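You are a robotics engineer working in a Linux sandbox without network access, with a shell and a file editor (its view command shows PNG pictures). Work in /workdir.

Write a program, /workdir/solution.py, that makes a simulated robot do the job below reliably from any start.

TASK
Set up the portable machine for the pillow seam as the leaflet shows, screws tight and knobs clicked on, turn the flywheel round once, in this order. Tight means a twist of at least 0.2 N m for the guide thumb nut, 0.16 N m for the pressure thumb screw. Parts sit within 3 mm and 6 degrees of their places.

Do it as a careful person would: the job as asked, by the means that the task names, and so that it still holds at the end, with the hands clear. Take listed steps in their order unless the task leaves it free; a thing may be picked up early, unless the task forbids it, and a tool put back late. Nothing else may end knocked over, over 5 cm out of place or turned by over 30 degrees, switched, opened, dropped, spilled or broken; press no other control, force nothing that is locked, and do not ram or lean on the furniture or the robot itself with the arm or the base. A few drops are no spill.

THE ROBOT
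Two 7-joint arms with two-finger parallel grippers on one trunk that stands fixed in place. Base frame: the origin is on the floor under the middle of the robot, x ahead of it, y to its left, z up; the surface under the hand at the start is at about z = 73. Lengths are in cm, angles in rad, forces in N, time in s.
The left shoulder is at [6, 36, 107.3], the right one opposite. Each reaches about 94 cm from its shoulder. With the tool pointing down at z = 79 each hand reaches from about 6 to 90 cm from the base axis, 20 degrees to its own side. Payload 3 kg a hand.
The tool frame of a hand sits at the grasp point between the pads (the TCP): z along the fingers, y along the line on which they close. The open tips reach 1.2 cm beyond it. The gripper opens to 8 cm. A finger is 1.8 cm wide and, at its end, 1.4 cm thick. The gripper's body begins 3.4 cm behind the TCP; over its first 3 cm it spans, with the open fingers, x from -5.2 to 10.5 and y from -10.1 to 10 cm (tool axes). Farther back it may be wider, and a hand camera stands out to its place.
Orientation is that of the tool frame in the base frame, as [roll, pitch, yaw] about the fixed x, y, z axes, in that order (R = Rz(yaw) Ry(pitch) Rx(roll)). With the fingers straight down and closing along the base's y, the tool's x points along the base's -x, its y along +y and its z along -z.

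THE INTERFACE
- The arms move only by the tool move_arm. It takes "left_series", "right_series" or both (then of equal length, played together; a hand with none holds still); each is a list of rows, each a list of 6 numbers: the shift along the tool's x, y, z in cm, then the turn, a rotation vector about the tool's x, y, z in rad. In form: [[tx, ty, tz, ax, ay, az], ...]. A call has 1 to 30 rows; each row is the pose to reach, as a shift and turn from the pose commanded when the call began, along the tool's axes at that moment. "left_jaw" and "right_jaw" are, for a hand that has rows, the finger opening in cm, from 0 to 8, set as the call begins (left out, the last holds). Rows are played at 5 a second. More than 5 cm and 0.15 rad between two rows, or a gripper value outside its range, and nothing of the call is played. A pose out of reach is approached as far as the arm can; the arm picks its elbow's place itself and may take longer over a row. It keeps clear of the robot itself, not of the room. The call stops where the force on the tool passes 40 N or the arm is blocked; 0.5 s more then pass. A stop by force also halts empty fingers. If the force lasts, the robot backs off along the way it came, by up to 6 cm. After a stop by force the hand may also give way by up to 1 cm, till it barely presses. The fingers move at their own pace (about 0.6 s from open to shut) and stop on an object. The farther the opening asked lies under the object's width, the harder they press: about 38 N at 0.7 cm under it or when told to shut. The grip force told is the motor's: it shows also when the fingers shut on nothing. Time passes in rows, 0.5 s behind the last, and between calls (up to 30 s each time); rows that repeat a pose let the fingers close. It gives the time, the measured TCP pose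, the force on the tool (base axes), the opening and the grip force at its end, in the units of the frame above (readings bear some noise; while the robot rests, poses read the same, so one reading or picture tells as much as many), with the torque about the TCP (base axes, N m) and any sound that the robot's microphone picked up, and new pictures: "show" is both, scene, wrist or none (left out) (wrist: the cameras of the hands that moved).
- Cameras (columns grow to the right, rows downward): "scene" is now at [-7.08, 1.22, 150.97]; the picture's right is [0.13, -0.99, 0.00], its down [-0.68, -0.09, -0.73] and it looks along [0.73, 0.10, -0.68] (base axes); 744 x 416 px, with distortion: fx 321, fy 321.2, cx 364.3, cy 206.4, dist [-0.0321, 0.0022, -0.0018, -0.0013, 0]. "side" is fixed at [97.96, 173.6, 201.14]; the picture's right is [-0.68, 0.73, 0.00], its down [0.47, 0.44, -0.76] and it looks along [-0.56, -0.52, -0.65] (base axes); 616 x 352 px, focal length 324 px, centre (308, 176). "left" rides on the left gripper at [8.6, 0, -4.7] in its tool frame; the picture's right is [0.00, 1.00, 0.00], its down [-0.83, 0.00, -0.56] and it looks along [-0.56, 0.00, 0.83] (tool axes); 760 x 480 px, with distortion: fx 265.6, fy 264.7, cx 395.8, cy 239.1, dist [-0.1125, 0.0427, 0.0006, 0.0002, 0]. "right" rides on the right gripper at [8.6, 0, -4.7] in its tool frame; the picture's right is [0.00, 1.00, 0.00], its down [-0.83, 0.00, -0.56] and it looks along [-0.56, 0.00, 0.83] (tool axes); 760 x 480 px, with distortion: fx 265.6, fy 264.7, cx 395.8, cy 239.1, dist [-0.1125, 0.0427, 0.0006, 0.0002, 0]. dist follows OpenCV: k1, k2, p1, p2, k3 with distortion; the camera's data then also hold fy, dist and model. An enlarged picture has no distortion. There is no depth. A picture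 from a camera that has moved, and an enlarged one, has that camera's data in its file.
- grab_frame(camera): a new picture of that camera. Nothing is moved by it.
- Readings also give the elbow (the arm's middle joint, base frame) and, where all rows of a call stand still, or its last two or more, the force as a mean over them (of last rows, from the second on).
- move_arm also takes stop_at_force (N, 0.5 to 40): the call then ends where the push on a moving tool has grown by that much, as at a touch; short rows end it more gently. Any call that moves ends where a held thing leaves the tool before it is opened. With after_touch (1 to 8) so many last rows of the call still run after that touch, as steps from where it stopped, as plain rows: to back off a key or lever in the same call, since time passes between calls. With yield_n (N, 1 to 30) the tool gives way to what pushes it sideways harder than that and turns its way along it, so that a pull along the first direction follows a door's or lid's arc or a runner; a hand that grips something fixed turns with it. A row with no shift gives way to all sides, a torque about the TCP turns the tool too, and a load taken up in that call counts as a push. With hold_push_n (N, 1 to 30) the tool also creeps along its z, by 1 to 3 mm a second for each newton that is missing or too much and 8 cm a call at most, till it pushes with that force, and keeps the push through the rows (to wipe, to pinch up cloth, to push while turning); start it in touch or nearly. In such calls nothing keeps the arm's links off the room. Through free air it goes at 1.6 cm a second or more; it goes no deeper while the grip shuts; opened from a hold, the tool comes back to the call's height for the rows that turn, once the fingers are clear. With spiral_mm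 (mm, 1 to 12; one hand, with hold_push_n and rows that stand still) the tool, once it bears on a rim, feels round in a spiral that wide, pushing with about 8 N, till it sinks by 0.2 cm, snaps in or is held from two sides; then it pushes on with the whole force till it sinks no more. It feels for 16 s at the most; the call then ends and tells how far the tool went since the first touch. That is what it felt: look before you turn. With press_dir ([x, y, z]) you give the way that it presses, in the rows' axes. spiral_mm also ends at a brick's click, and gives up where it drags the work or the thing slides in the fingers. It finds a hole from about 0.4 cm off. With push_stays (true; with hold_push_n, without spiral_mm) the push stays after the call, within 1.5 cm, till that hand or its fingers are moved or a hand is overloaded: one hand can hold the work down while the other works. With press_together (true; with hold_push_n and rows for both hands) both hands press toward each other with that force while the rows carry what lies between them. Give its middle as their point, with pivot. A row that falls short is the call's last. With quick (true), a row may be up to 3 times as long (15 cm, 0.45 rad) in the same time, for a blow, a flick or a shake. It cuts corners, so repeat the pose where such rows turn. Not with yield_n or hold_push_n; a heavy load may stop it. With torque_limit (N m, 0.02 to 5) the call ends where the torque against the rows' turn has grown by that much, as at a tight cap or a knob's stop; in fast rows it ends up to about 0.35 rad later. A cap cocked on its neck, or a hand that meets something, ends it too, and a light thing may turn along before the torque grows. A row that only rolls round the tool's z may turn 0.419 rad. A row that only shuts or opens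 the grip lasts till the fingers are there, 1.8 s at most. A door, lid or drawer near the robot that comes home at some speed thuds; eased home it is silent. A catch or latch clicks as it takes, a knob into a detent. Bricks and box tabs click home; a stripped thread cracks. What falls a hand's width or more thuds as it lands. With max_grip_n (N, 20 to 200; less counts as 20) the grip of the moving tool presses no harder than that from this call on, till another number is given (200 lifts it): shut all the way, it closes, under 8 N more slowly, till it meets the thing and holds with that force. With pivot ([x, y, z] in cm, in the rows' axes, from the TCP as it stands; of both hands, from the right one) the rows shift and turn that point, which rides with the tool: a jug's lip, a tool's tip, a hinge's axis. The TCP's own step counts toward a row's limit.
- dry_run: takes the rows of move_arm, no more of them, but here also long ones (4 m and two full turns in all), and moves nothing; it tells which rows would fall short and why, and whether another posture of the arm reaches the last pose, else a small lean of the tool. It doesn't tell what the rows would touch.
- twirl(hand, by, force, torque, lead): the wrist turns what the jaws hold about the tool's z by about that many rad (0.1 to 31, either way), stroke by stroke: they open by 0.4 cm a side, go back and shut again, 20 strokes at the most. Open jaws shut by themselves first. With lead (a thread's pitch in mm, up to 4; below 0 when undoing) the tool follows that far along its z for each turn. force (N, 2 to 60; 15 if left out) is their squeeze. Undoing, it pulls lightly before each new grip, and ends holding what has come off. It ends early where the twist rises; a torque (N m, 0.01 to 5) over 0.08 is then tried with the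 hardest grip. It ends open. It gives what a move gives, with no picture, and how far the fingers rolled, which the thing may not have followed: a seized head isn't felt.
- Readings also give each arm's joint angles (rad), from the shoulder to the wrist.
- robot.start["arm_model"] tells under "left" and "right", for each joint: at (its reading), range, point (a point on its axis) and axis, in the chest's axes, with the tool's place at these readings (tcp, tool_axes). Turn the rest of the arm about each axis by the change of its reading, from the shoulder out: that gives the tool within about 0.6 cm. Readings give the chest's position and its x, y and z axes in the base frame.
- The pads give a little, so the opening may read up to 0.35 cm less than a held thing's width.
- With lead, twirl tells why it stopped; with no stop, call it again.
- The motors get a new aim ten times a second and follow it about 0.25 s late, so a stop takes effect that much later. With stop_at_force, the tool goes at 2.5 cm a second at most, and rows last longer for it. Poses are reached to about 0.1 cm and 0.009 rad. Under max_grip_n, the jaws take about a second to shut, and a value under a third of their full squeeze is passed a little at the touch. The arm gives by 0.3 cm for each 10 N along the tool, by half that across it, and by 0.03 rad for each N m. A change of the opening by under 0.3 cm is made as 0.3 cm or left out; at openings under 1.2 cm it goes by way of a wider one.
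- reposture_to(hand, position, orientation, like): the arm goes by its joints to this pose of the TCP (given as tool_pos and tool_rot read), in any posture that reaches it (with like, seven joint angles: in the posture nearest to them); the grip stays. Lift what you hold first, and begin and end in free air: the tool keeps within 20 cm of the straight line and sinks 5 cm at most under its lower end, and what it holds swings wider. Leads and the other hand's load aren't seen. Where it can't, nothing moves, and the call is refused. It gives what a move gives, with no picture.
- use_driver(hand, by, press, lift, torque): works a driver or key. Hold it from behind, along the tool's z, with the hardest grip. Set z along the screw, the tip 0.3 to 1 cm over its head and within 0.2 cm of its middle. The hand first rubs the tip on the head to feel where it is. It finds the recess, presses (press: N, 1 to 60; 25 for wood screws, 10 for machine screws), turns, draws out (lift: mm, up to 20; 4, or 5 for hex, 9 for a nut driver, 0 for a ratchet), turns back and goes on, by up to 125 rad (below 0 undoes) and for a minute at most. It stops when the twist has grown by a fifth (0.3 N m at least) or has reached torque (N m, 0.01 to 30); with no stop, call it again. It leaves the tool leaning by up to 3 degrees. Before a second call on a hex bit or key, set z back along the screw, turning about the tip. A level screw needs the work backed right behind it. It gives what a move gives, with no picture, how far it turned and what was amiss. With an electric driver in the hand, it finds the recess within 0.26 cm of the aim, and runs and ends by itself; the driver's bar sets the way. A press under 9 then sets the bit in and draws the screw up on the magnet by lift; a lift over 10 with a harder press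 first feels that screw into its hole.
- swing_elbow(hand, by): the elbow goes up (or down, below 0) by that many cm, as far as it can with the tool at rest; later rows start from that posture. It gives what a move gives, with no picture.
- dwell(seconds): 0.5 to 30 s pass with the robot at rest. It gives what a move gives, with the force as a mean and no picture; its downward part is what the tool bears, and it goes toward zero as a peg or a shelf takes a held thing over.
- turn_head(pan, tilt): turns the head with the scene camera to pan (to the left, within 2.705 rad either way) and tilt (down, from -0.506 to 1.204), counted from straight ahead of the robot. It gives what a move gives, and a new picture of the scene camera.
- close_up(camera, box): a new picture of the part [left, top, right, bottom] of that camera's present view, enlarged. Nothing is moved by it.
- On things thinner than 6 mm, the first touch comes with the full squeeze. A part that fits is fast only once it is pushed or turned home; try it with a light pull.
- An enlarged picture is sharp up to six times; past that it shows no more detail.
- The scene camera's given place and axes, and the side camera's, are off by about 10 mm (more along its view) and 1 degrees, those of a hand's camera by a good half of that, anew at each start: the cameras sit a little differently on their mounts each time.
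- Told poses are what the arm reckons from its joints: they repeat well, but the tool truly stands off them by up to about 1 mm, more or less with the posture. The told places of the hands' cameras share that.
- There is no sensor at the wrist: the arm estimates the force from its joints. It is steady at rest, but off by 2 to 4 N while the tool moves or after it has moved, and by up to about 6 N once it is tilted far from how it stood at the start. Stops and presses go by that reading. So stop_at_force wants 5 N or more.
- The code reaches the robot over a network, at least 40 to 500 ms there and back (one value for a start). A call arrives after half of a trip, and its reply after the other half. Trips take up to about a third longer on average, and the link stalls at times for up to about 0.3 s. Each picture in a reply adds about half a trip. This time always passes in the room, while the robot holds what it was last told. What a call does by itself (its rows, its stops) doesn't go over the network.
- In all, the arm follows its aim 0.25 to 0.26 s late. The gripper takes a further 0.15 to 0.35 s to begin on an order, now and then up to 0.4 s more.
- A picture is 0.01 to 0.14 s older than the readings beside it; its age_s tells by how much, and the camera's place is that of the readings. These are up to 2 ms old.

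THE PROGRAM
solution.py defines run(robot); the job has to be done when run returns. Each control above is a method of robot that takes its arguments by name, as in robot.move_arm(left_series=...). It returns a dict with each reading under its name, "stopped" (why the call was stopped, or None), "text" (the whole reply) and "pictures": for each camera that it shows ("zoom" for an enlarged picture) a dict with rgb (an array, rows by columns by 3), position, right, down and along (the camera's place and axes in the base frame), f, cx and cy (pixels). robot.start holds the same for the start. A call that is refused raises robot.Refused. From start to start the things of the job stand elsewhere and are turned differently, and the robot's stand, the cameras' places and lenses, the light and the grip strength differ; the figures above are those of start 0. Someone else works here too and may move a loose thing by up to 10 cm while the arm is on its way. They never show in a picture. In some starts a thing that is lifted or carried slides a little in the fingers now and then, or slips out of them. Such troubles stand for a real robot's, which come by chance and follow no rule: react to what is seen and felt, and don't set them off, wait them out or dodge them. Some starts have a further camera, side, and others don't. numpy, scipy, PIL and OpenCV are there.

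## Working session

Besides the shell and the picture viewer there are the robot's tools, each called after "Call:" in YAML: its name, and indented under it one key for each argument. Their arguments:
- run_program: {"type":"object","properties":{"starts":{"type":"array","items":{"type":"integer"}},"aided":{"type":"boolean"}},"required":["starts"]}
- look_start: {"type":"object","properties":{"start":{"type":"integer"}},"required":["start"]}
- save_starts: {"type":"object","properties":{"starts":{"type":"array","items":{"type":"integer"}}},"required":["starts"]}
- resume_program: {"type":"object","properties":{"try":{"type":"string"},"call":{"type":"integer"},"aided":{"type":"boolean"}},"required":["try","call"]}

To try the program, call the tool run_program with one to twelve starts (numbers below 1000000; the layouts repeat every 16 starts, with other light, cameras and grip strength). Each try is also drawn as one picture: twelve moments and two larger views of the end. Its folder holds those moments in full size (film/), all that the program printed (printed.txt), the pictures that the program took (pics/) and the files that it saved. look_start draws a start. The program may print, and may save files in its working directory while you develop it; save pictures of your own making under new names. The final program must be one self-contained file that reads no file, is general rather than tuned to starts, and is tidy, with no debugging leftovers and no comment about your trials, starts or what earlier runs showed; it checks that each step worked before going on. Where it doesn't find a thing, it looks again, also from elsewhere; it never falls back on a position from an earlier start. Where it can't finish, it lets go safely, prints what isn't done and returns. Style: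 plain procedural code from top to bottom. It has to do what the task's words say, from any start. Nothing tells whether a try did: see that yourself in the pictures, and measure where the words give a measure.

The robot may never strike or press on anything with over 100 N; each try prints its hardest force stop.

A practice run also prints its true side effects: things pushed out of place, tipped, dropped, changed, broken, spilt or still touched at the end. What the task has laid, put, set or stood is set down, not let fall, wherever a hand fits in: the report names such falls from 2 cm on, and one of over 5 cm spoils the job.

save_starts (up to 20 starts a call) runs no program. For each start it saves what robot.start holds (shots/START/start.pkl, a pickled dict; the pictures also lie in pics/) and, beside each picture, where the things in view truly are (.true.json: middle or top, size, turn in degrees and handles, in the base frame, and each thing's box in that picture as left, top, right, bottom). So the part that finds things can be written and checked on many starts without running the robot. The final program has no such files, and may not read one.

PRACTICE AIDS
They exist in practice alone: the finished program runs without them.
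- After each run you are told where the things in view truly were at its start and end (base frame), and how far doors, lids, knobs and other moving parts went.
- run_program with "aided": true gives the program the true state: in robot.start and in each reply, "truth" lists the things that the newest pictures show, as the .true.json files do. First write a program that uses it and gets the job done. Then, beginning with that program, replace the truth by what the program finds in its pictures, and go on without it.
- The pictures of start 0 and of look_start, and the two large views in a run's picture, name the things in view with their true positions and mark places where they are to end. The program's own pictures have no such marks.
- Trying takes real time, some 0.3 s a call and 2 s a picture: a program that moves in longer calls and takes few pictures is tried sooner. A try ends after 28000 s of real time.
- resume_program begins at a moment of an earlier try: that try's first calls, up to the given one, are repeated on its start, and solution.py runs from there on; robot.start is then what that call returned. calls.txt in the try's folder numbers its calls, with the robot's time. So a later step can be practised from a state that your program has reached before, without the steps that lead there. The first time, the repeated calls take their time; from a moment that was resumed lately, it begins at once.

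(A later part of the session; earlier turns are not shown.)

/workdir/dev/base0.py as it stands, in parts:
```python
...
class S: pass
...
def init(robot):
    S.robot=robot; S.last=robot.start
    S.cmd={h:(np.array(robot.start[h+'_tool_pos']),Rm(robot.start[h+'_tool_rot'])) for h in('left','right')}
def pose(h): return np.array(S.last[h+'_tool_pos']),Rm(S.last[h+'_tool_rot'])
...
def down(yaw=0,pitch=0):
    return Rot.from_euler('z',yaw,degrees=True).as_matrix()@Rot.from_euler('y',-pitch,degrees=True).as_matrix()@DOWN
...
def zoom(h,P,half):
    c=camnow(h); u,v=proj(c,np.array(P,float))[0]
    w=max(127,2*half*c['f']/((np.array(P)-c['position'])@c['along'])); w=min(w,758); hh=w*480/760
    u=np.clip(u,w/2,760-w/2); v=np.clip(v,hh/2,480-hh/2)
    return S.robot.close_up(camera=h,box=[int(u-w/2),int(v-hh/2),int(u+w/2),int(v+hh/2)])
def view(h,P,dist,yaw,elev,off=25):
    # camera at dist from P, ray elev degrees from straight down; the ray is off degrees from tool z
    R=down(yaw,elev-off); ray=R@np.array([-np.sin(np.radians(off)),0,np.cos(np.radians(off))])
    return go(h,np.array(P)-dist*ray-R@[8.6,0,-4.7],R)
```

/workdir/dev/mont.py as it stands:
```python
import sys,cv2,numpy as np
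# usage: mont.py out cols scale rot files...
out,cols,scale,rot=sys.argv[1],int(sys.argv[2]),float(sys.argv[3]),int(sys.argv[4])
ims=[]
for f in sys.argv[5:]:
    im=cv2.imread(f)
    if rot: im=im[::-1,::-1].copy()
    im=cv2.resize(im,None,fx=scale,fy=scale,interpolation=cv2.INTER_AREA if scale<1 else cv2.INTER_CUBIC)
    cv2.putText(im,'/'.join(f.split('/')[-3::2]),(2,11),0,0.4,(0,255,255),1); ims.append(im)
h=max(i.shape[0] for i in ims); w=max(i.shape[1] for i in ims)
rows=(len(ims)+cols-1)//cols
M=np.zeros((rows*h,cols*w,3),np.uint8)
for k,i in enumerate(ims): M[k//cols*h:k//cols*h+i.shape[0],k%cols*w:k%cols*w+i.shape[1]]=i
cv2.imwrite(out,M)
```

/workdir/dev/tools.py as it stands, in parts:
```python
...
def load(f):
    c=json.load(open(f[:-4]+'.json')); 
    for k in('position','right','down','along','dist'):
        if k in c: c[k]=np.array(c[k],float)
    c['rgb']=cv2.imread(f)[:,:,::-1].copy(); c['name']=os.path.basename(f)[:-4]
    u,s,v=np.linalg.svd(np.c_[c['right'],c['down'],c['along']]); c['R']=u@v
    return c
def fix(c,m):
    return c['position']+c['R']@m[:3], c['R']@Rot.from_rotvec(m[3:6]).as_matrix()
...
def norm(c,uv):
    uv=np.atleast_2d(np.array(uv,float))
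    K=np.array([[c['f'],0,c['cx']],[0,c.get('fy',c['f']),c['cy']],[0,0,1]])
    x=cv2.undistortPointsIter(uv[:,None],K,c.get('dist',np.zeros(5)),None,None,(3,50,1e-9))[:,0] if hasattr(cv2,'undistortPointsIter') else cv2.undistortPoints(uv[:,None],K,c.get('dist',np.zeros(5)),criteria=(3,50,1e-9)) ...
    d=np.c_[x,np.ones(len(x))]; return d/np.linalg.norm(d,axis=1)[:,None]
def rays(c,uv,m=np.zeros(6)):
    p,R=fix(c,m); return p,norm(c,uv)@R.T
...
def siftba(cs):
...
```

Call:
run_program:
  starts: [5]
  aided: true

```text
start 5: the program ran to its end; ended at 91 s after 90 calls; force stops 0; side effects: pm machine is still touched; picture: runs/006_start5/film.png
truly, at the start (base frame, cm): portable machine middle [73.2, 8.2, 84.2], turned -88.0 degrees; bobbin case middle [55.4, 35.7, 74.4], turned -136.0 degrees; wound bobbin middle [65.1, 38.6, 74.3], turned 174.0 degrees; throat plate middle [66.3, 33.5, 74.7], turned -90.0 degrees; bobbin cover middle [54.8, 44.8, 74.5], turned -173.0 degrees; half-inch edge guide middle [78.2, 34.4, 74.3], turned -150.0 degrees; bed extension middle [74.2, 44.0, 75.6], turned -90.0 degrees; spool felt middle [71.8, -23.5, 74.7], turned -90.0 degrees; top spool middle [61.1, -32.9, 75.9], turned 126.0 degrees; spare bobbin middle [55.0, -34.2, 74.3], turned -105.0 degrees; guide thumb nut middle [62.5, 43.5, 74.4], turned -90.0 degrees; pressure thumb screw middle [85.0, -19.9, 73.8], turned 141.0 degrees; tension knob middle [70.4, -14.5, 73.8], turned 140.0 degrees; width knob middle [85.1, -33.2, 73.8], turned -107.0 degrees; spool holder pin middle [75.6, -30.4, 74.5], turned -65.0 degrees; spool cap middle [57.6, -11.9, 73.6], turned 128.0 degrees
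truly, at the end (base frame, cm): portable machine middle [73.2, 8.3, 84.4], turned -88.0 degrees; bobbin case middle [55.4, 35.7, 74.4], turned -136.0 degrees; wound bobbin middle [65.1, 38.6, 74.3], turned 174.0 degrees; throat plate middle [66.3, 33.5, 74.7], turned -90.0 degrees; bobbin cover middle [54.8, 44.8, 74.5], turned -173.0 degrees; half-inch edge guide middle [78.2, 34.4, 74.3], turned -150.0 degrees; bed extension middle [74.2, 44.0, 75.6], turned -90.0 degrees; spool felt middle [71.8, -23.5, 74.7], turned -90.0 degrees; top spool middle [61.1, -32.9, 75.9], turned 126.0 degrees; spare bobbin middle [55.0, -34.2, 74.3], turned -105.0 degrees; guide thumb nut middle [62.5, 43.5, 74.4], turned -90.0 degrees; pressure thumb screw middle [85.0, -19.9, 73.8], turned 141.0 degrees; tension knob middle [70.4, -14.5, 73.8], turned 140.0 degrees; width knob middle [85.1, -33.2, 73.8], turned -107.0 degrees; spool holder pin middle [75.6, -30.4, 74.5], turned -65.0 degrees; spool cap middle [57.6, -11.9, 73.6], turned 128.0 degrees
 its end (1 is at the shoulder); short by 0.3 cm and 0.0 rad)', "left joints allow a turn about the tool's z of": [4.014, -1.745]}
go left [81.95  3.83 90.58] -> [80.08, 4.11, 92.87] [1.5, -0.4, -1.4] 7.99 {'stopped': None, 'time': 67.2, 'left hand out of reach, approached as far as the arm can': 'row 3 (row 3: joint 3 at its end (1 is at the shoulder); short by 0.3 cm and 0.0 rad)', "left joints allow a turn about the tool's z of": [4.014, -1.745]}
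go left [81.97  3.84 90.44] -> [80.23, 4.12, 92.35] [1.0, -0.3, -0.3] 7.99 {'stopped': None, 'time': 68.7, 'left hand out of reach, approached as far as the arm can': 'row 4 (row 4: joint 3 at its end (1 is at the shoulder); short by 0.4 cm and 0.0 rad)', "left joints allow a turn about the tool's z of": [4.014, -1.745]}
go left [83.87  3.57 88.  ] -> [80.25, 4.17, 92.05] [0.9, 0.8, 1.8] 7.99 {'stopped': None, 'time': 70.0, 'left hand out of reach, approached as far as the arm can': 'row 3 (row 3: joint 3 at its end (1 is at the shoulder); short by 0.4 cm and 0.0 rad)', "left joints allow a turn about the tool's z of": [4.014, -1.745]}
go left [ 83.87   3.57 103.  ] -> [80.23, 4.18, 92.36] [0.6, -0.3, -0.5] 7.99 {'stopped': None, 'time': 70.9, 'left hand out of reach, approached as far as the arm can': 'row 1 (row 1: joint 3 at its end (1 is at the shoulder); short by 3.5 cm and 0.0 rad)', "left joints allow a turn about the tool's z of": [4.014, -1.745]}
go left [ 75.37   3.27 103.  ] -> [75.39, 3.35, 102.97] [0.2, 0.0, -2.3] 7.99 {'stopped': None, 'time': 73.9, "left joints allow a turn about the tool's z of": [2.443, -3.491]}
go left [75.37  3.27 91.3 ] -> [75.33, 3.16, 91.32] [-0.3, 1.7, 1.0] 7.99 {'stopped': None, 'time': 79.3, "left joints allow a turn about the tool's z of": [2.443, -3.491]}
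go left [75.37  3.27 91.3 ] -> [75.54, 3.29, 91.32] [3.8, -2.4, 2.8] 6.19 {'stopped': None, 'time': 81.1, "left joints allow a turn about the tool's z of": [2.443, -3.491]}
40.3
[8.1, -2.1, -0.9]
go left [75.37  3.27 93.3 ] -> [75.26, 3.31, 93.28] [0.5, -0.7, -26.5] 6.19 {'stopped': None, 'time': 86.1, "left joints allow a turn about the tool's z of": [2.443, -3.491]}
[0.5, -0.6, -26.3] [-0.08, -0.09, -0.09]
{'name': 'portable machine', 'centre': [73.1, 8.3, 86.2], 'size': [35.8, 14.0, 22.4], 'yaw': -88.0, 'tilt': 0, 'foot_top_z': [74.9, 97.4]}
go left [75.37  3.27 91.5 ] -> [75.32, 3.29, 91.51] [0.3, -0.2, -22.6] 6.19 {'stopped': None, 'time': 90.5, "left joints allow a turn about the tool's z of": [2.443, -3.491]}
```

```bash
cd /workdir; ls runs/006_start5/pics/*.png | xargs -n1 basename | tr '\n' ' '; grep -A8 BOX runs/006_start5/printed.txt | cut -c1-230
```

```text
000_left.png 000_right.png 000_scene.png 000_side.png 002_left.png 003_zoom.png 004_zoom.png 005_zoom.png 006_zoom.png 007_zoom.png 008_zoom.png 011_left.png 012_zoom.png 013_zoom.png 014_zoom.png 015_zoom.png 016_zoom.png 017_zoom.png 019_left.png 020_zoom.png 022_zoom.png 023_zoom.png 024_zoom.png 025_zoom.png 026_zoom.png 028_left.png 029_zoom.png 030_zoom.png 032_zoom.png 033_zoom.png 034_zoom.png 035_zoom.png 039_right.png 040_zoom.png 041_zoom.png 042_zoom.png 043_zoom.png 044_zoom.png 045_zoom.png 046_zoom.png 048_right.png 049_zoom.png 050_zoom.png 052_zoom.png 053_zoom.png 054_zoom.png 055_zoom.png 056_zoom.png 059_right.png 060_zoom.png 061_zoom.png 062_zoom.png 063_zoom.png 064_zoom.png 065_zoom.png 066_zoom.png 104_scene.png BOX
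go left [ 68.68   3.04 103.  ] -> [68.71, 3.06, 103.05] [0.2, 0.7, 0.0] 7.99 {'stopped': None, 'time': 38.4, "left joints allow a turn about the tool's z of": [4.014, -1.92]}
go left [68.68  3.04 90.  ] -> [68.74, 3.01, 90.02] [1.8, 1.1, -1.6] 7.99 {'stopped': None, 'time': 39.6, "left joints allow a turn about the tool's z of": [4.014, -2.094]}
go left [68.68  3.04 86.  ] -> [68.74, 3.01, 89.08] [1.1, -0.6, 0.3] 7.99 {'stopped': "stopped in row 8 (left hand): the force on the tool changed by as much as was asked; the commanded pose now lies on the row's line, as far alon
[68.6773606   3.03901823 73.        ]
go left [ 68.68   3.04 103.  ] -> [68.6, 3.18, 103.04] [1.6, -0.2, -0.5] 7.99 {'stopped': None, 'time': 43.3, "left joints allow a turn about the tool's z of": [4.014, -1.92]}
go left [ 83.87   3.57 103.  ] -> [77.65, 3.37, 102.97] [1.6, -1.0, -2.3] 7.99 {'stopped': None, 'time': 45.0, 'left hand out of reach, approached as far as the arm can': 'row 3 (row 3: the arm is stretched; short by 2.4 cm and 0.
go left [83.87  3.57 92.  ] -> [77.97, 3.43, 102.03] [-0.9, -1.3, -0.4] 7.99 {'stopped': None, 'time': 46.5, 'left hand out of reach, approached as far as the arm can': 'row 1 (row 1: the arm is stretched; short by 3.2 cm and 0.0 
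go left [79.44  3.46 98.52] -> [78.67, 3.54, 99.73] [0.6, -1.3, -1.4] 7.99 {'stopped': None, 'time': 49.9, 'left hand out of reach, approached as far as the arm can': 'row 14 (row 14: joint 3 at its end (1 is at the shoulder); sho
```

```bash
cd /workdir; grep -A3 BOX runs/006_start5/printed.txt | tail -1; cat > dev/t2.py <<'E'
import sys; sys.path.insert(0,'dev')
from tools import *
m=np.r_[0.279,0.676,-1.551,np.radians([-0.222,-0.49,0.27])]
def f(n,x,y,tcp,dy):
    c=load('runs/005_start5/pics/%03d_zoom.png'%n); H,W=c['rgb'].shape[:2]; p,d=rays(c,(W-1-x,H-1-y),m); d=d[0]
    return p+d*(tcp[1]+dy-p[1])/d[1]-tcp
t=np.array([49.99,-25.16,104.98])
for nm,a,dy in[('boxBL',(57,274,294),2),('boxBR',(57,319,294),2),('boxTL',(57,274,224),2),('boxBRfar',(57,323,290),-2),('camLow',(57,566,287),1.5),('camOut',(57,591,249),1.5),('camIn',(57,518,257),-1.5),('camTop',(57,553,222),1.5),('l7L',(57,296,170),0),('l7R',(57,459,170),0),('tip',(57,379,432),5.4),('handL',(57,334,300),9.5),('handR',(57,428,300),9.5),('handB',(57,380,331),9.5),('handT',(57,380,146),9)]: print(nm,f(*a,t,dy))
for nm,a,dy in[('boxBL',(58,898-760,136),2),('boxBR',(58,1000-760,137),2),('boxBRfar',(58,1011-760,132),-2)]: print(nm,f(*a,t,dy))
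t=np.array([49.99,-24.89,105.0])
for nm,a,dy in[('tipIn',(62,958-760,873-479),0),('tipOut',(62,886-760,873-479),0.9),('padTop',(62,959-760,786-479),0),('knee',(62,885-760,797-479),0.9),('knee2',(62,836-760,712-479),1),('root',(62,836-760,668-479),1),('handL',(61,175,770-479),0),('handR',(61,577,770-479),0),('handB',(61,380,797-479),2),('handT',(61,520,650-479),1),('btn',(61,550,620-479),5)]: print(nm,f(*a,t,dy))
E
python3 dev/t2.py; P=runs/006_start5/pics; python3 dev/mont.py pics/a.png 3 0.8 1 $P/{003,020,022,005,014,023,006,024,033,016,025,034}_zoom.png
```

```text
go left [68.68  3.04 86.  ] -> [68.74, 3.01, 89.08] [1.1, -0.6, 0.3] 7.99 {'stopped': "stopped in row 8 (left hand): the force on the tool changed by as much as was asked; the commanded pose now lies on the row's line, as far along as the tool got", 'time': 41.8, "left joints allow a turn about the tool's z of": [4.014, -2.094], 'stopped in row 8 (left hand)': "the force on the tool changed by as much as was asked; the commanded pose now lies on the row's line, as far along as the tool got"}
boxBL [5.216 2.    4.657]
boxBR [3.007 2.    4.66 ]
boxTL [5.268 2.    8.107]
boxBRfar [ 3.115 -2.     4.749]
camLow [-9.336  1.5    5.008]
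camOut [-10.645   1.5     6.918]
camIn [-7.636 -1.5    6.583]
camTop [-8.751  1.5    8.28 ]
l7L [ 4.452  0.    11.139]
l7R [-4.219  0.    11.167]
tip [ 0.088  5.4   -1.141]
handL [1.83  9.5   4.685]
handR [-1.694  9.5    4.689]
handB [0.105 9.5   3.537]
handT [ 0.108  9.    10.636]
boxBL [5.25  2.    4.636]
boxBR [3.063 2.    4.618]
boxBRfar [ 3.133 -2.     4.602]
tipIn [ 4.03   0.    -1.182]
tipOut [ 5.498  0.9   -0.996]
padTop [4.03  0.    0.736]
knee [5.546 0.9   0.632]
knee2 [6.631 1.    2.479]
root [6.649 1.    3.434]
handL [10.476  0.     4.854]
handR [-10.427   0.      4.885]
handB [-0.12   2.     3.611]
handT [-7.317  1.    11.032]
btn [-7.742  5.    11.743]
```

View /workdir/pics/a.png

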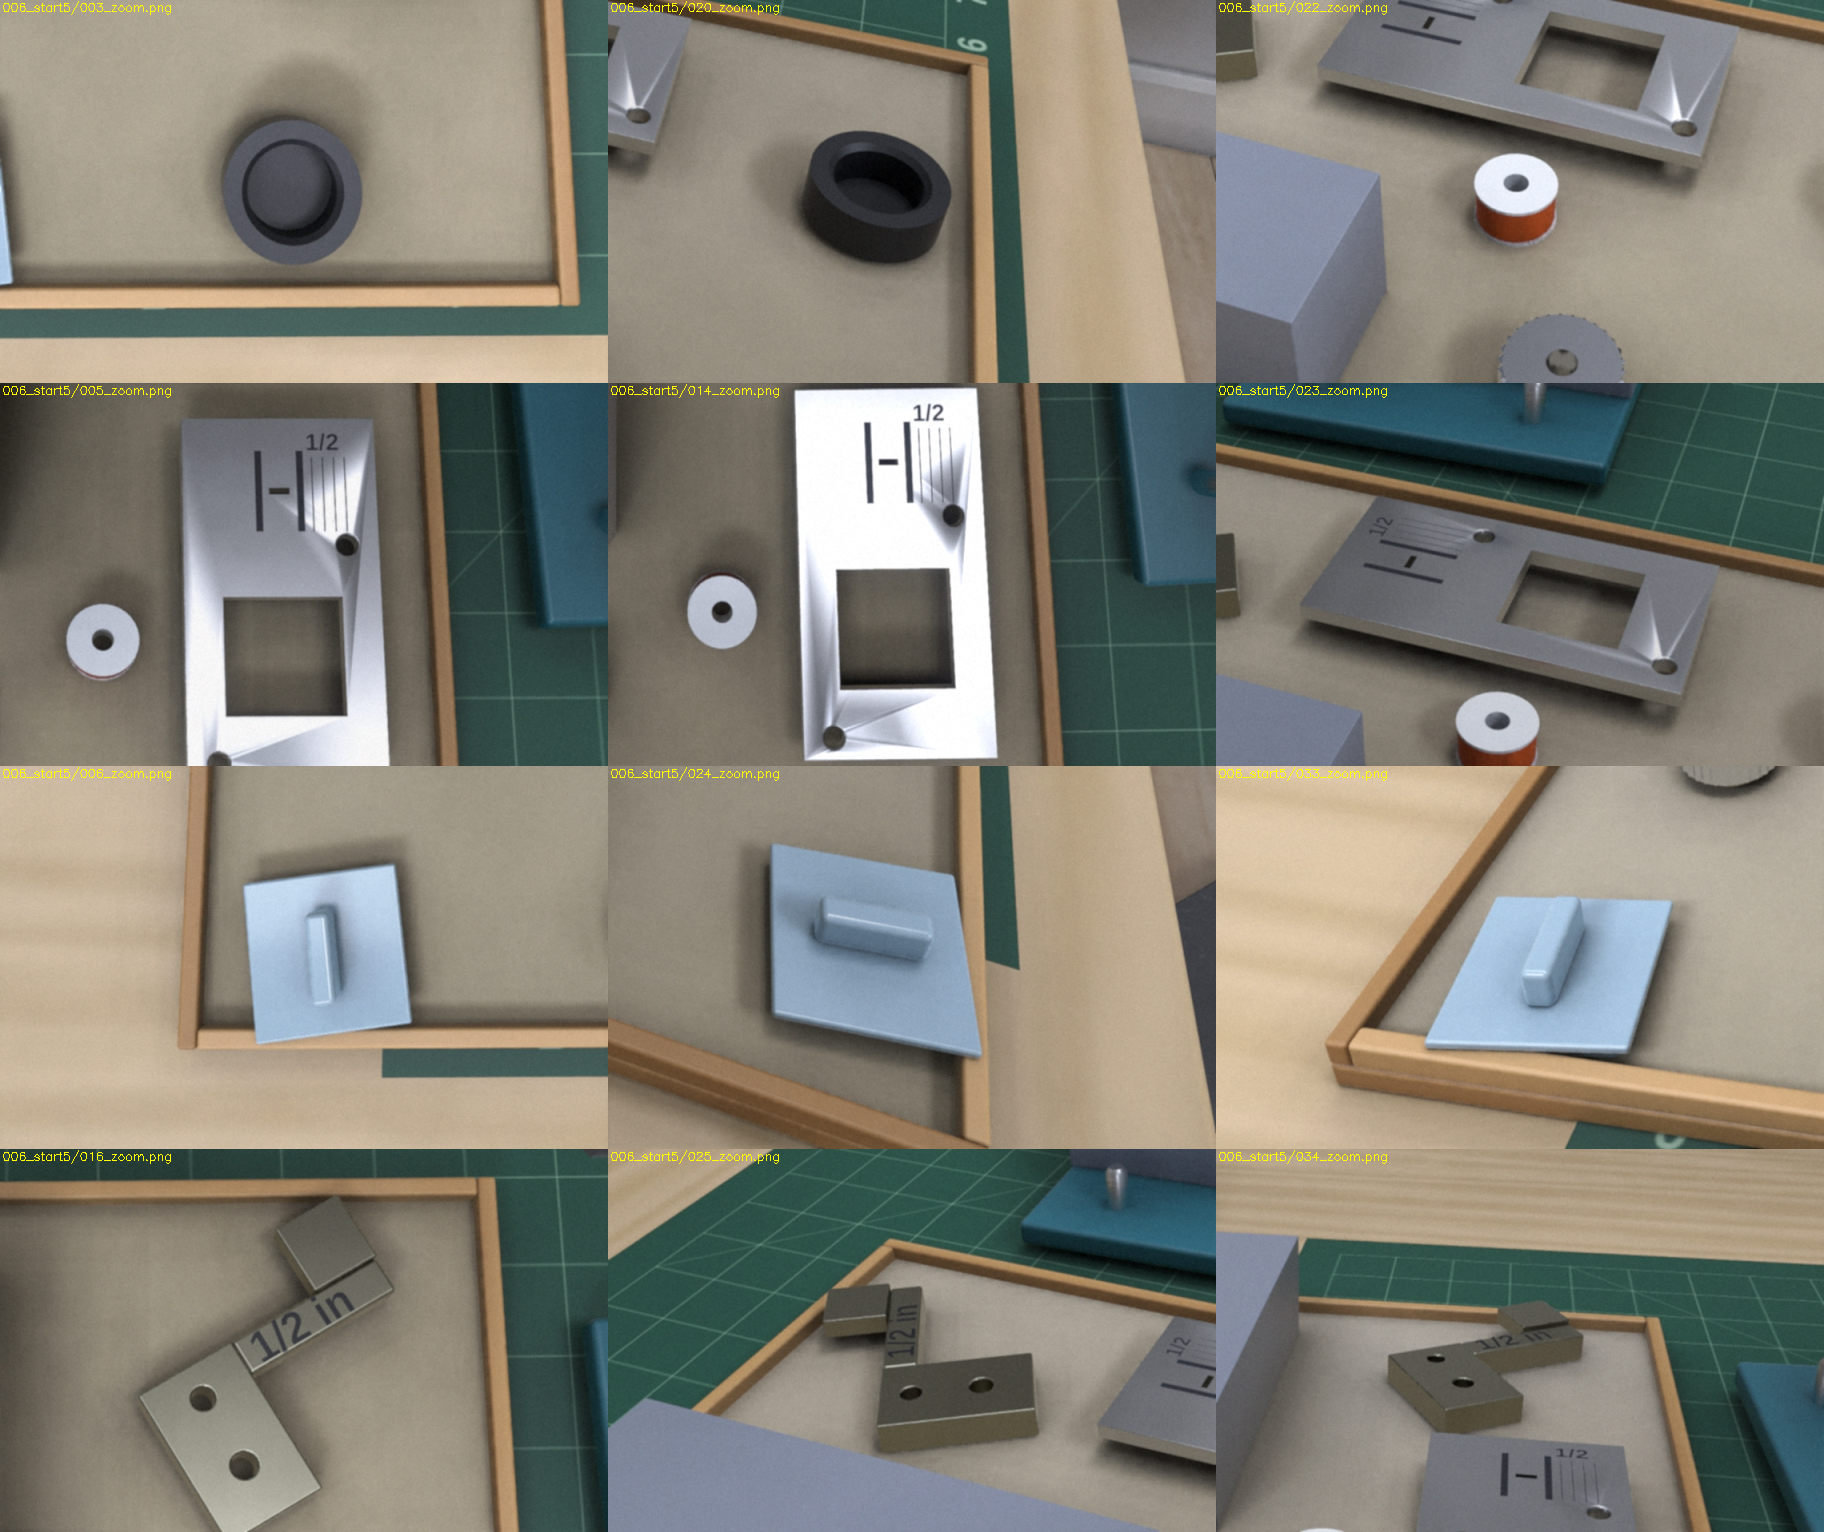

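```bash
cd /workdir; python3 -c "
import sys; sys.path.insert(0,'dev')
from tools import *
import pickle
st=pickle.load(open('shots/5/start.pkl','rb'))
for h,a,b in(('left',1,36),('right',38,67)):
    cs=[load(f) for f in sorted(glob.glob('runs/006_start5/pics/*.png')) if a<int(os.path.basename(f)[:3])<b]
    m=siftba(cs); c=load('runs/006_start5/pics/000_%s.png'%h); R=Rot.from_euler('xyz',st[h+'_tool_rot']).as_matrix()
    print(h,(c['position']-st[h+'_tool_pos'])@R,(fix(c,m)[0]-st[h+'_tool_pos'])@R)
"; P=runs/006_start5/pics; python3 dev/mont.py pics/a.png 3 0.7 1 $P/{040,049,060,041,061,062,063,054,064,045,065,066}_zoom.png
```

```text
1032 [ 0.16   0.382 -0.946] [-0.311 -0.494  0.251] 0.13256114962169907
1032 [ 0.102  0.503 -1.358] [-0.239 -0.4    0.268] 0.12733405860867808
1032 [ 0.12   0.533 -1.405] [-0.185 -0.447  0.271] 0.12735747850952375
left [ 8.369  0.011 -4.533] [ 8.721  0.131 -5.994]
307 [0.87  0.164 0.95 ] [ 0.135 -0.134 -0.069] 0.09077173067545534
307 [0.749 0.041 0.281] [-0.026  0.129 -0.414] 0.07407784640363833
307 [ 0.705 -0.009  0.16 ] [-0.08   0.237 -0.556] 0.07371319841978763
right [ 8.64  -0.047 -4.76 ] [ 8.556  0.658 -4.623]
```

View /workdir/pics/a.png

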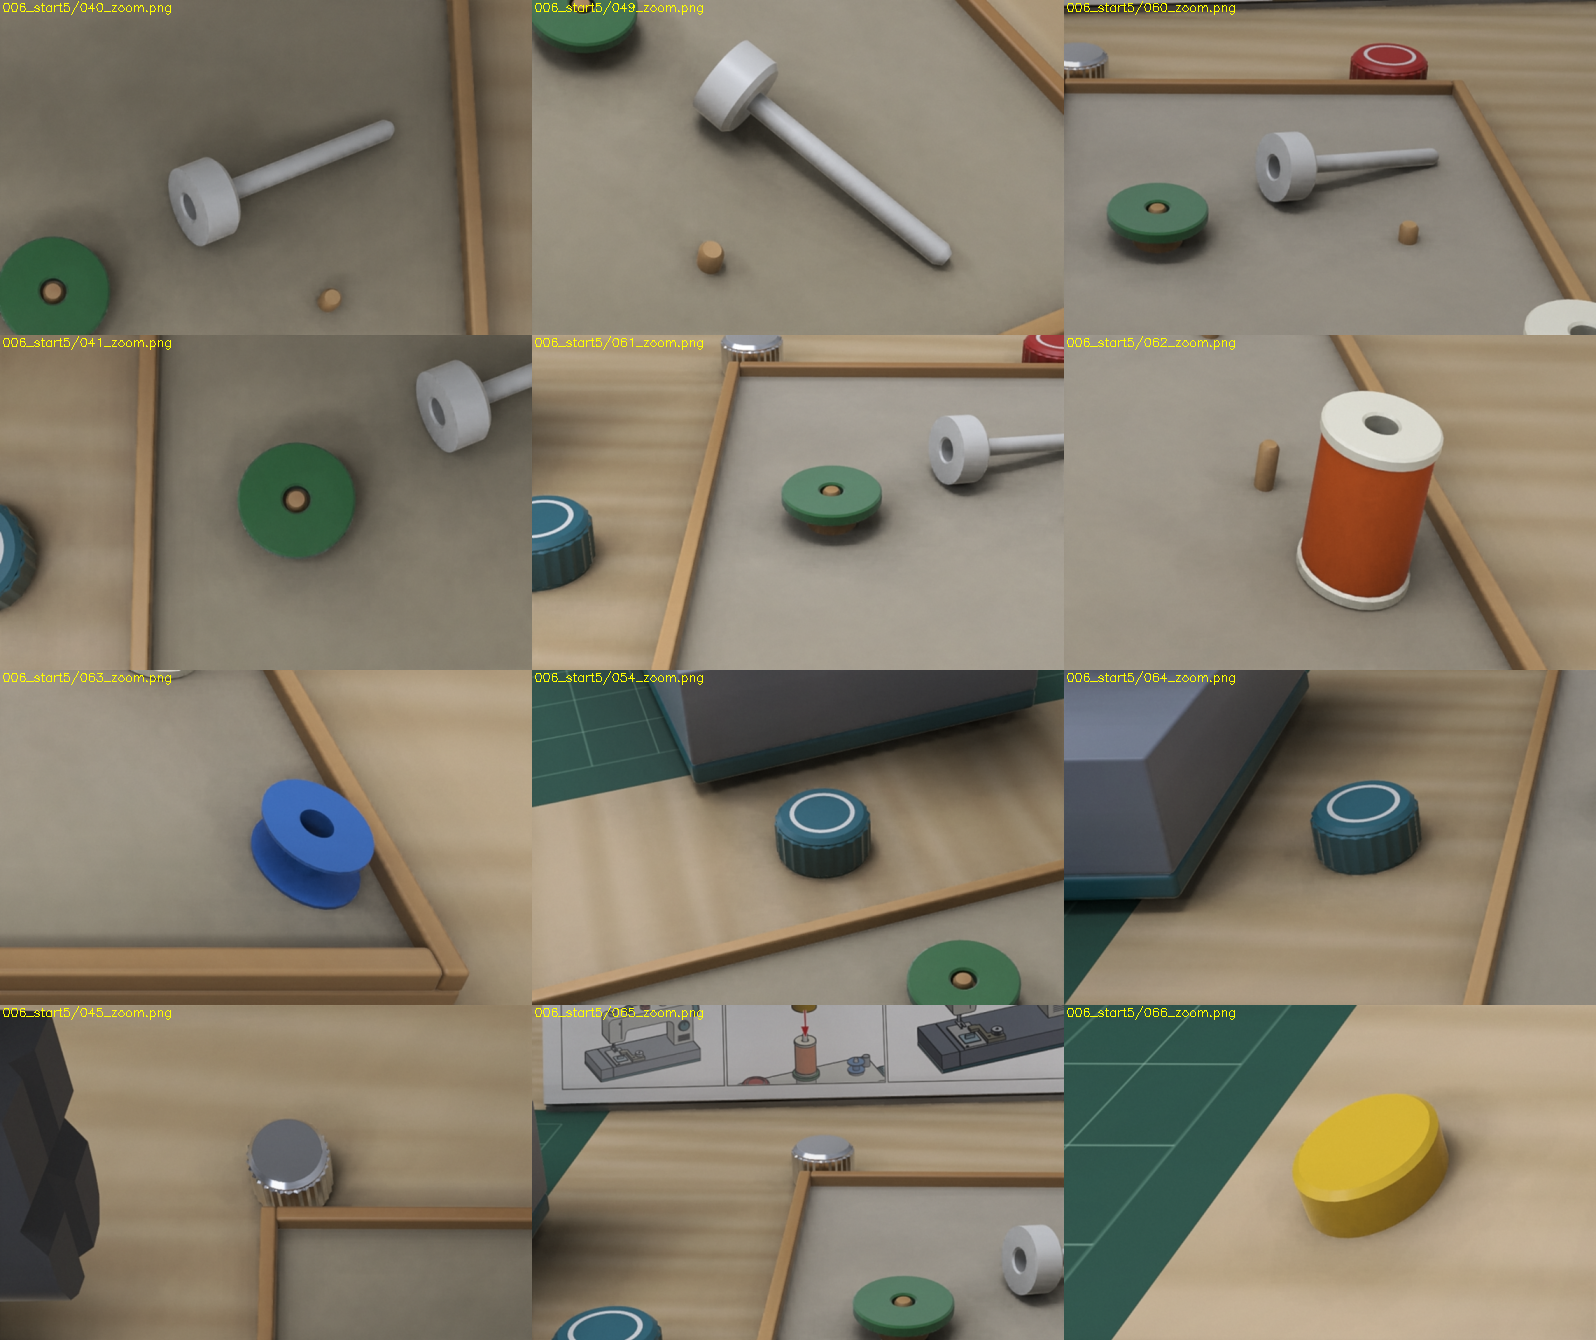

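```bash
cd /workdir; cat >> dev/base0.py <<'E'
def go(h,p,R=None,jaw=None,step=4.5,quiet=False,astep=0.14,**kw):
    p0,R0=pose(h); p=np.array(p,float)
    if R is None: R=S.cmd[h][1]
    S.cmd[h]=(p,R)
    d=R0.T@(p-p0); w=Rot.from_matrix(R0.T@R).as_rotvec()
    n=int(max(1,np.ceil(np.linalg.norm(d)/step),np.ceil(np.linalg.norm(w)/astep)))
    if n>30:
        r=go(h,(p+p0)/2,R0@Rot.from_rotvec(w/2).as_matrix(),jaw,step,quiet,astep,**kw)
        return r if r['stopped'] else go(h,p,R,jaw,step,quiet,astep,**kw)
    a={h+'_series':[list(map(float,np.r_[d,w]*i/n)) for i in range(1,n+1)]}
    if jaw is not None: a[h+'_jaw']=jaw
    S.last=S.robot.move_arm(**a,**kw)
    if not quiet or S.last['stopped']: rep(h,'go',p,R)
    return S.last
def rep(h,tag,p=None,R=None):
    extra={k:v for k,v in S.last.items() if not(k.startswith('left_') or k.startswith('right_') or 'joints allow' in k or k.startswith('stopped') or k in('time','text','pictures','truth','chest position','chest axes','head pan, tilt'))}
    p1,R1=pose(h)
    print(tag,p1,*(['err',np.round(p1-p,2),np.round(Rot.from_matrix(R1@R.T).as_rotvec(degrees=True),1)] if p is not None else []),'F',S.last[h+'_ft_force'],S.last[h+'_ft_torque'],'w',S.last[h+'_grip_width'],S.last[h+'_gripper_force'],(S.last['stopped'] or '')[:70],extra or '')
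def fine(h,p,R=None,**kw):
    go(h,p,R,quiet=True,**kw)
    for i in range(3):
        if np.linalg.norm(pose(h)[0]-p)<0.025: break
        go(h,p,R,quiet=True)
    rep(h,'fine%d'%i,*S.cmd[h])
RZ=Rot.from_euler('z',-88,degrees=True).as_matrix()
def M(x,y,z): return np.array([73.2,8.2,73])+RZ@[x,y,z]
def tr(n):
    t=[t for t in S.last['truth'] if t['name']==n][0]
    return t
def show(n):
    t=tr(n); print('   TRUE',n,t['centre'],np.round((np.array(t['centre'])-M(0,0,0))@RZ,2),t['yaw'],t['tilt'],t['foot_top_z'],{k:v for k,v in t.items() if k not in('name','centre','size','yaw','tilt','foot_top_z','box')} or '')
Z=np.array([0,0,1.])
def xy(n,z): return np.r_[tr(n)['centre'][:2],z]
def pick(h,p,R,w,force=40):
    go(h,np.r_[pose(h)[0][:2],max(pose(h)[0][2],88)],quiet=True)
    go(h,np.r_[p[:2],88],R,jaw=w,quiet=True); fine(h,p+2.5*Z,R); go(h,p,step=0.5,stop_at_force=8)
    go(h,pose(h)[0],jaw=0,max_grip_n=force); go(h,np.r_[p[:2],86],step=2)
E
cat dev/base0.py > solution.py; cat >> solution.py <<'E'
def run(robot):
    init(robot); h='left'
    go('right',[50,-30,105]); 
    go(h,[52,36,100],down(0,30))
    for d in([0,0,0],[0,0,0],[.05,0,0],[.1,0,0],[.05,0,0],[0,0,0],[0,.05,0],[0,.1,0],[0,.05,0],[0,0,0],[0,0,-1],[0,0,-2],[0,0,-1]): go(h,np.array([52,36,100])+d)
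    R=down(2,32)
    for n,w,z in(('bobbin case',5,75.05-0.6+1.35),('wound bobbin',3.2,74.85-0.5+1.35)):
        Rp=down(0 if n=='bobbin case' else -90,32); back=Rp[:,0]*[1,1,0]; back/=np.linalg.norm(back)
        pick(h,xy(n,z)+0.4*back,Rp,w); show(n)
        robot.close_up(camera=h,box=[290,300,500,432])
        go(h,M(-9.4,-12,12),R,quiet=True); fine(h,M(-9.39,-3.59,8.2)); show(n)
        robot.close_up(camera=h,box=[260,260,530,432])
        go(h,M(-9.39,-3.59,6.0),stop_at_force=6,step=0.1); show(n)
        go(h,pose(h)[0]+0.05*Z,jaw=w); show(n)
        go(h,M(-9.4,-4.5,9),quiet=True); go(h,M(-9.4,-12,14),quiet=True); zoom(h,M(-9.4,-3.2,5),5)
    n='throat plate'
    pick(h,xy(n,75.35)+[-2,0,0],down(0,32),7); show(n)
    robot.close_up(camera=h,box=[240,250,550,446])
    go(h,M(-9.4,-14,12),R,quiet=True); go(h,M(-9.4,-12,6.9),R,quiet=True); fine(h,M(-9.4,-8,6.9)); show(n)
    go(h,M(-9.4,-3.7,6.9),stop_at_force=6,step=0.5); fine(h,M(-9.4,-3.7,6.9)); show(n)
    view('right',M(-9,-3,6),28,60,60); zoom('right',M(-9,-3,6),8)
    go(h,M(-9.4,-3.7,5.8),stop_at_force=6,step=0.1); show(n)
    zoom('right',M(-9,-3,6),8)
E
```

```text
(no output)
```

Call:
run_program:
  starts: [5]
  aided: true

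```text
start 5: the program ran to its end; ended at 97 s after 82 calls; force stops 0; side effects: pm machine is still touched; pm plate is still touched; picture: runs/007_start5/film.png
truly, at the start (base frame, cm): portable machine middle [73.2, 8.2, 84.2], turned -88.0 degrees; bobbin case middle [55.4, 35.7, 74.4], turned -136.0 degrees; wound bobbin middle [65.1, 38.6, 74.3], turned 174.0 degrees; throat plate middle [66.3, 33.5, 74.7], turned -90.0 degrees; bobbin cover middle [54.8, 44.8, 74.5], turned -173.0 degrees; half-inch edge guide middle [78.2, 34.4, 74.3], turned -150.0 degrees; bed extension middle [74.2, 44.0, 75.6], turned -90.0 degrees; spool felt middle [71.8, -23.5, 74.7], turned -90.0 degrees; top spool middle [61.1, -32.9, 75.9], turned 126.0 degrees; spare bobbin middle [55.0, -34.2, 74.3], turned -105.0 degrees; guide thumb nut middle [62.5, 43.5, 74.4], turned -90.0 degrees; pressure thumb screw middle [85.0, -19.9, 73.8], turned 141.0 degrees; tension knob middle [70.4, -14.5, 73.8], turned 140.0 degrees; width knob middle [85.1, -33.2, 73.8], turned -107.0 degrees; spool holder pin middle [75.6, -30.4, 74.5], turned -65.0 degrees; spool cap middle [57.6, -11.9, 73.6], turned 128.0 degrees
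truly, at the end (base frame, cm): portable machine middle [76.2, 11.9, 84.5], turned -105.0 degrees; bobbin case middle [56.9, 36.7, 74.4], turned -136.0 degrees; wound bobbin middle [75.2, 17.9, 79.2], turned -120.0 degrees; throat plate middle [70.8, 17.6, 80.2], turned -90.0 degrees; bobbin cover middle [56.5, 45.7, 74.5], turned -175.0 degrees; half-inch edge guide middle [79.9, 35.7, 74.3], turned -149.0 degrees; bed extension middle [75.7, 45.2, 75.6], turned -89.0 degrees; spool felt middle [71.8, -23.5, 74.7], turned -90.0 degrees; top spool middle [61.1, -32.9, 75.9], turned 126.0 degrees; spare bobbin middle [55.0, -34.2, 74.3], turned -105.0 degrees; guide thumb nut middle [64.1, 44.7, 74.4], turned -89.0 degrees; pressure thumb screw middle [85.0, -19.9, 73.8], turned 141.0 degrees; tension knob middle [70.4, -14.5, 73.8], turned 140.0 degrees; width knob middle [85.1, -33.2, 73.8], turned -107.0 degrees; spool holder pin middle [75.6, -30.4, 74.5], turned -65.0 degrees; spool cap middle [57.6, -11.9, 73.6], turned 128.0 degrees
.05] w 1.82 40.0  
   TRUE wound bobbin [65.1, 38.4, 84.5] [-30.46  -7.04  11.5 ] 160.0 0 [83.9, 85.1] 
fine2 [69.39 17.48 81.2 ] err [0.11 0.02 0.  ] [ 0.1  0.1 -0.1] F [-6.6, 0.6, -0.3] [0.01, -0.52, 0.04] w 1.82 40.3  
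   TRUE wound bobbin [70.0, 17.4, 79.7] [-9.31 -2.88  6.7 ] -108.0 0 [79.1, 80.2] 
go [69.44 17.54 80.91] err [0.16 0.08 1.91] [ 0.1  0.3 -0.1] F [0.3, 0.2, -1.6] [0.11, 0.07, -0.07] w 1.82 40.0 stopped in row 5 (left hand): the force on the tool changed by as much 
   TRUE wound bobbin [70.1, 17.5, 79.3] [-9.4  -2.77  6.3 ] -108.0 0 [78.8, 79.9] 
go [69.47 17.55 80.92] err [ 0.03  0.01 -0.04] [-0.2  0.1 -0.1] F [-3.5, -2.2, -1.9] [0.2, -0.2, 0.03] w 3.24 0.1  
   TRUE wound bobbin [70.1, 17.5, 79.2] [-9.4  -2.77  6.2 ] -108.0 1 [78.6, 79.8] 
fine2 [64.94 34.36 77.87] err [0.04 0.06 0.02] [ 0.1 -0.1 -0.3] F [0.0, -0.3, -1.4] [0.25, -0.02, -0.04] w 7.03 0.0  
go [64.85 34.29 75.86] err [-0.05 -0.01  0.51] [-0.2  0.1 -0. ] F [0.2, 0.1, -1.3] [0.09, 0.12, -0.02] w 7.03 0.2 stopped in row 6 (left hand): the force on the tool changed by as much 
go [64.88 34.26 75.88] err [ 0.03 -0.03  0.02] [-0.2  0.2 -0.2] F [0.5, -0.4, -1.5] [0.18, 0.12, -0.04] w 5.52 40.1  
go [64.9  34.31 85.98] err [ 0.    0.01 -0.02] [0.4 0.1 0.4] F [0.4, -0.7, -3.1] [0.18, 0.05, 0.09] w 5.52 40.4  
   TRUE throat plate [66.9, 34.2, 84.8] [-26.2   -5.39  11.8 ] -89.0 0 [84.6, 85.1] 
fine2 [64.85 17.4  79.87] err [-0.03  0.08 -0.03] [0.  0.1 0.1] F [-1.6, 4.8, -0.6] [0.27, -0.01, 0.09] w 5.5 39.5  
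   TRUE throat plate [66.3, 17.4, 80.0] [-9.44 -6.57  7.  ] -89.0 48 [75.8, 84.2] 
go [64.99 17.41 79.84] err [-4.18 -0.06 -0.06] [0.  0.1 0.1] F [0.9, 1.0, -1.4] [0.05, 0.22, -0.07] w 5.5 39.0 stopped in row 2 (left hand): the force on the tool changed by as much 
fine2 [69.21 17.49 80.03] err [0.04 0.02 0.13] [ 0.  -0.3  0.1] F [-8.1, 0.0, 8.3] [-0.28, 0.31, -0.34] w 5.5 39.4  
   TRUE throat plate [70.6, 17.5, 80.2] [-9.39 -2.27  7.2 ] -90.0 49 [75.9, 84.5] 
go [61.22  0.43 95.38] err [-1.41 -4.1   1.3 ] [-2.1  3.7 -7.1] F [1.3, -0.4, -1.2] [0.01, -0.01, 0.0] w 7.99 0.0  {'right hand out of reach, approached as far as the arm can': 'row 9 (row 9: the arm would meet the other arm; short by 4.5 cm and 0.14 rad)'}
go [69.39 17.59 80.04] err [0.22 0.12 1.24] [ 0.1 -0.5  0.3] F [-1.3, 0.3, 2.2] [-0.02, 0.11, -0.06] w 5.5 39.2 stopped in row 5 (left hand): the force on the tool changed by as much 
   TRUE throat plate [70.8, 17.6, 80.2] [-9.48 -2.07  7.2 ] -90.0 49 [75.9, 84.5]
```

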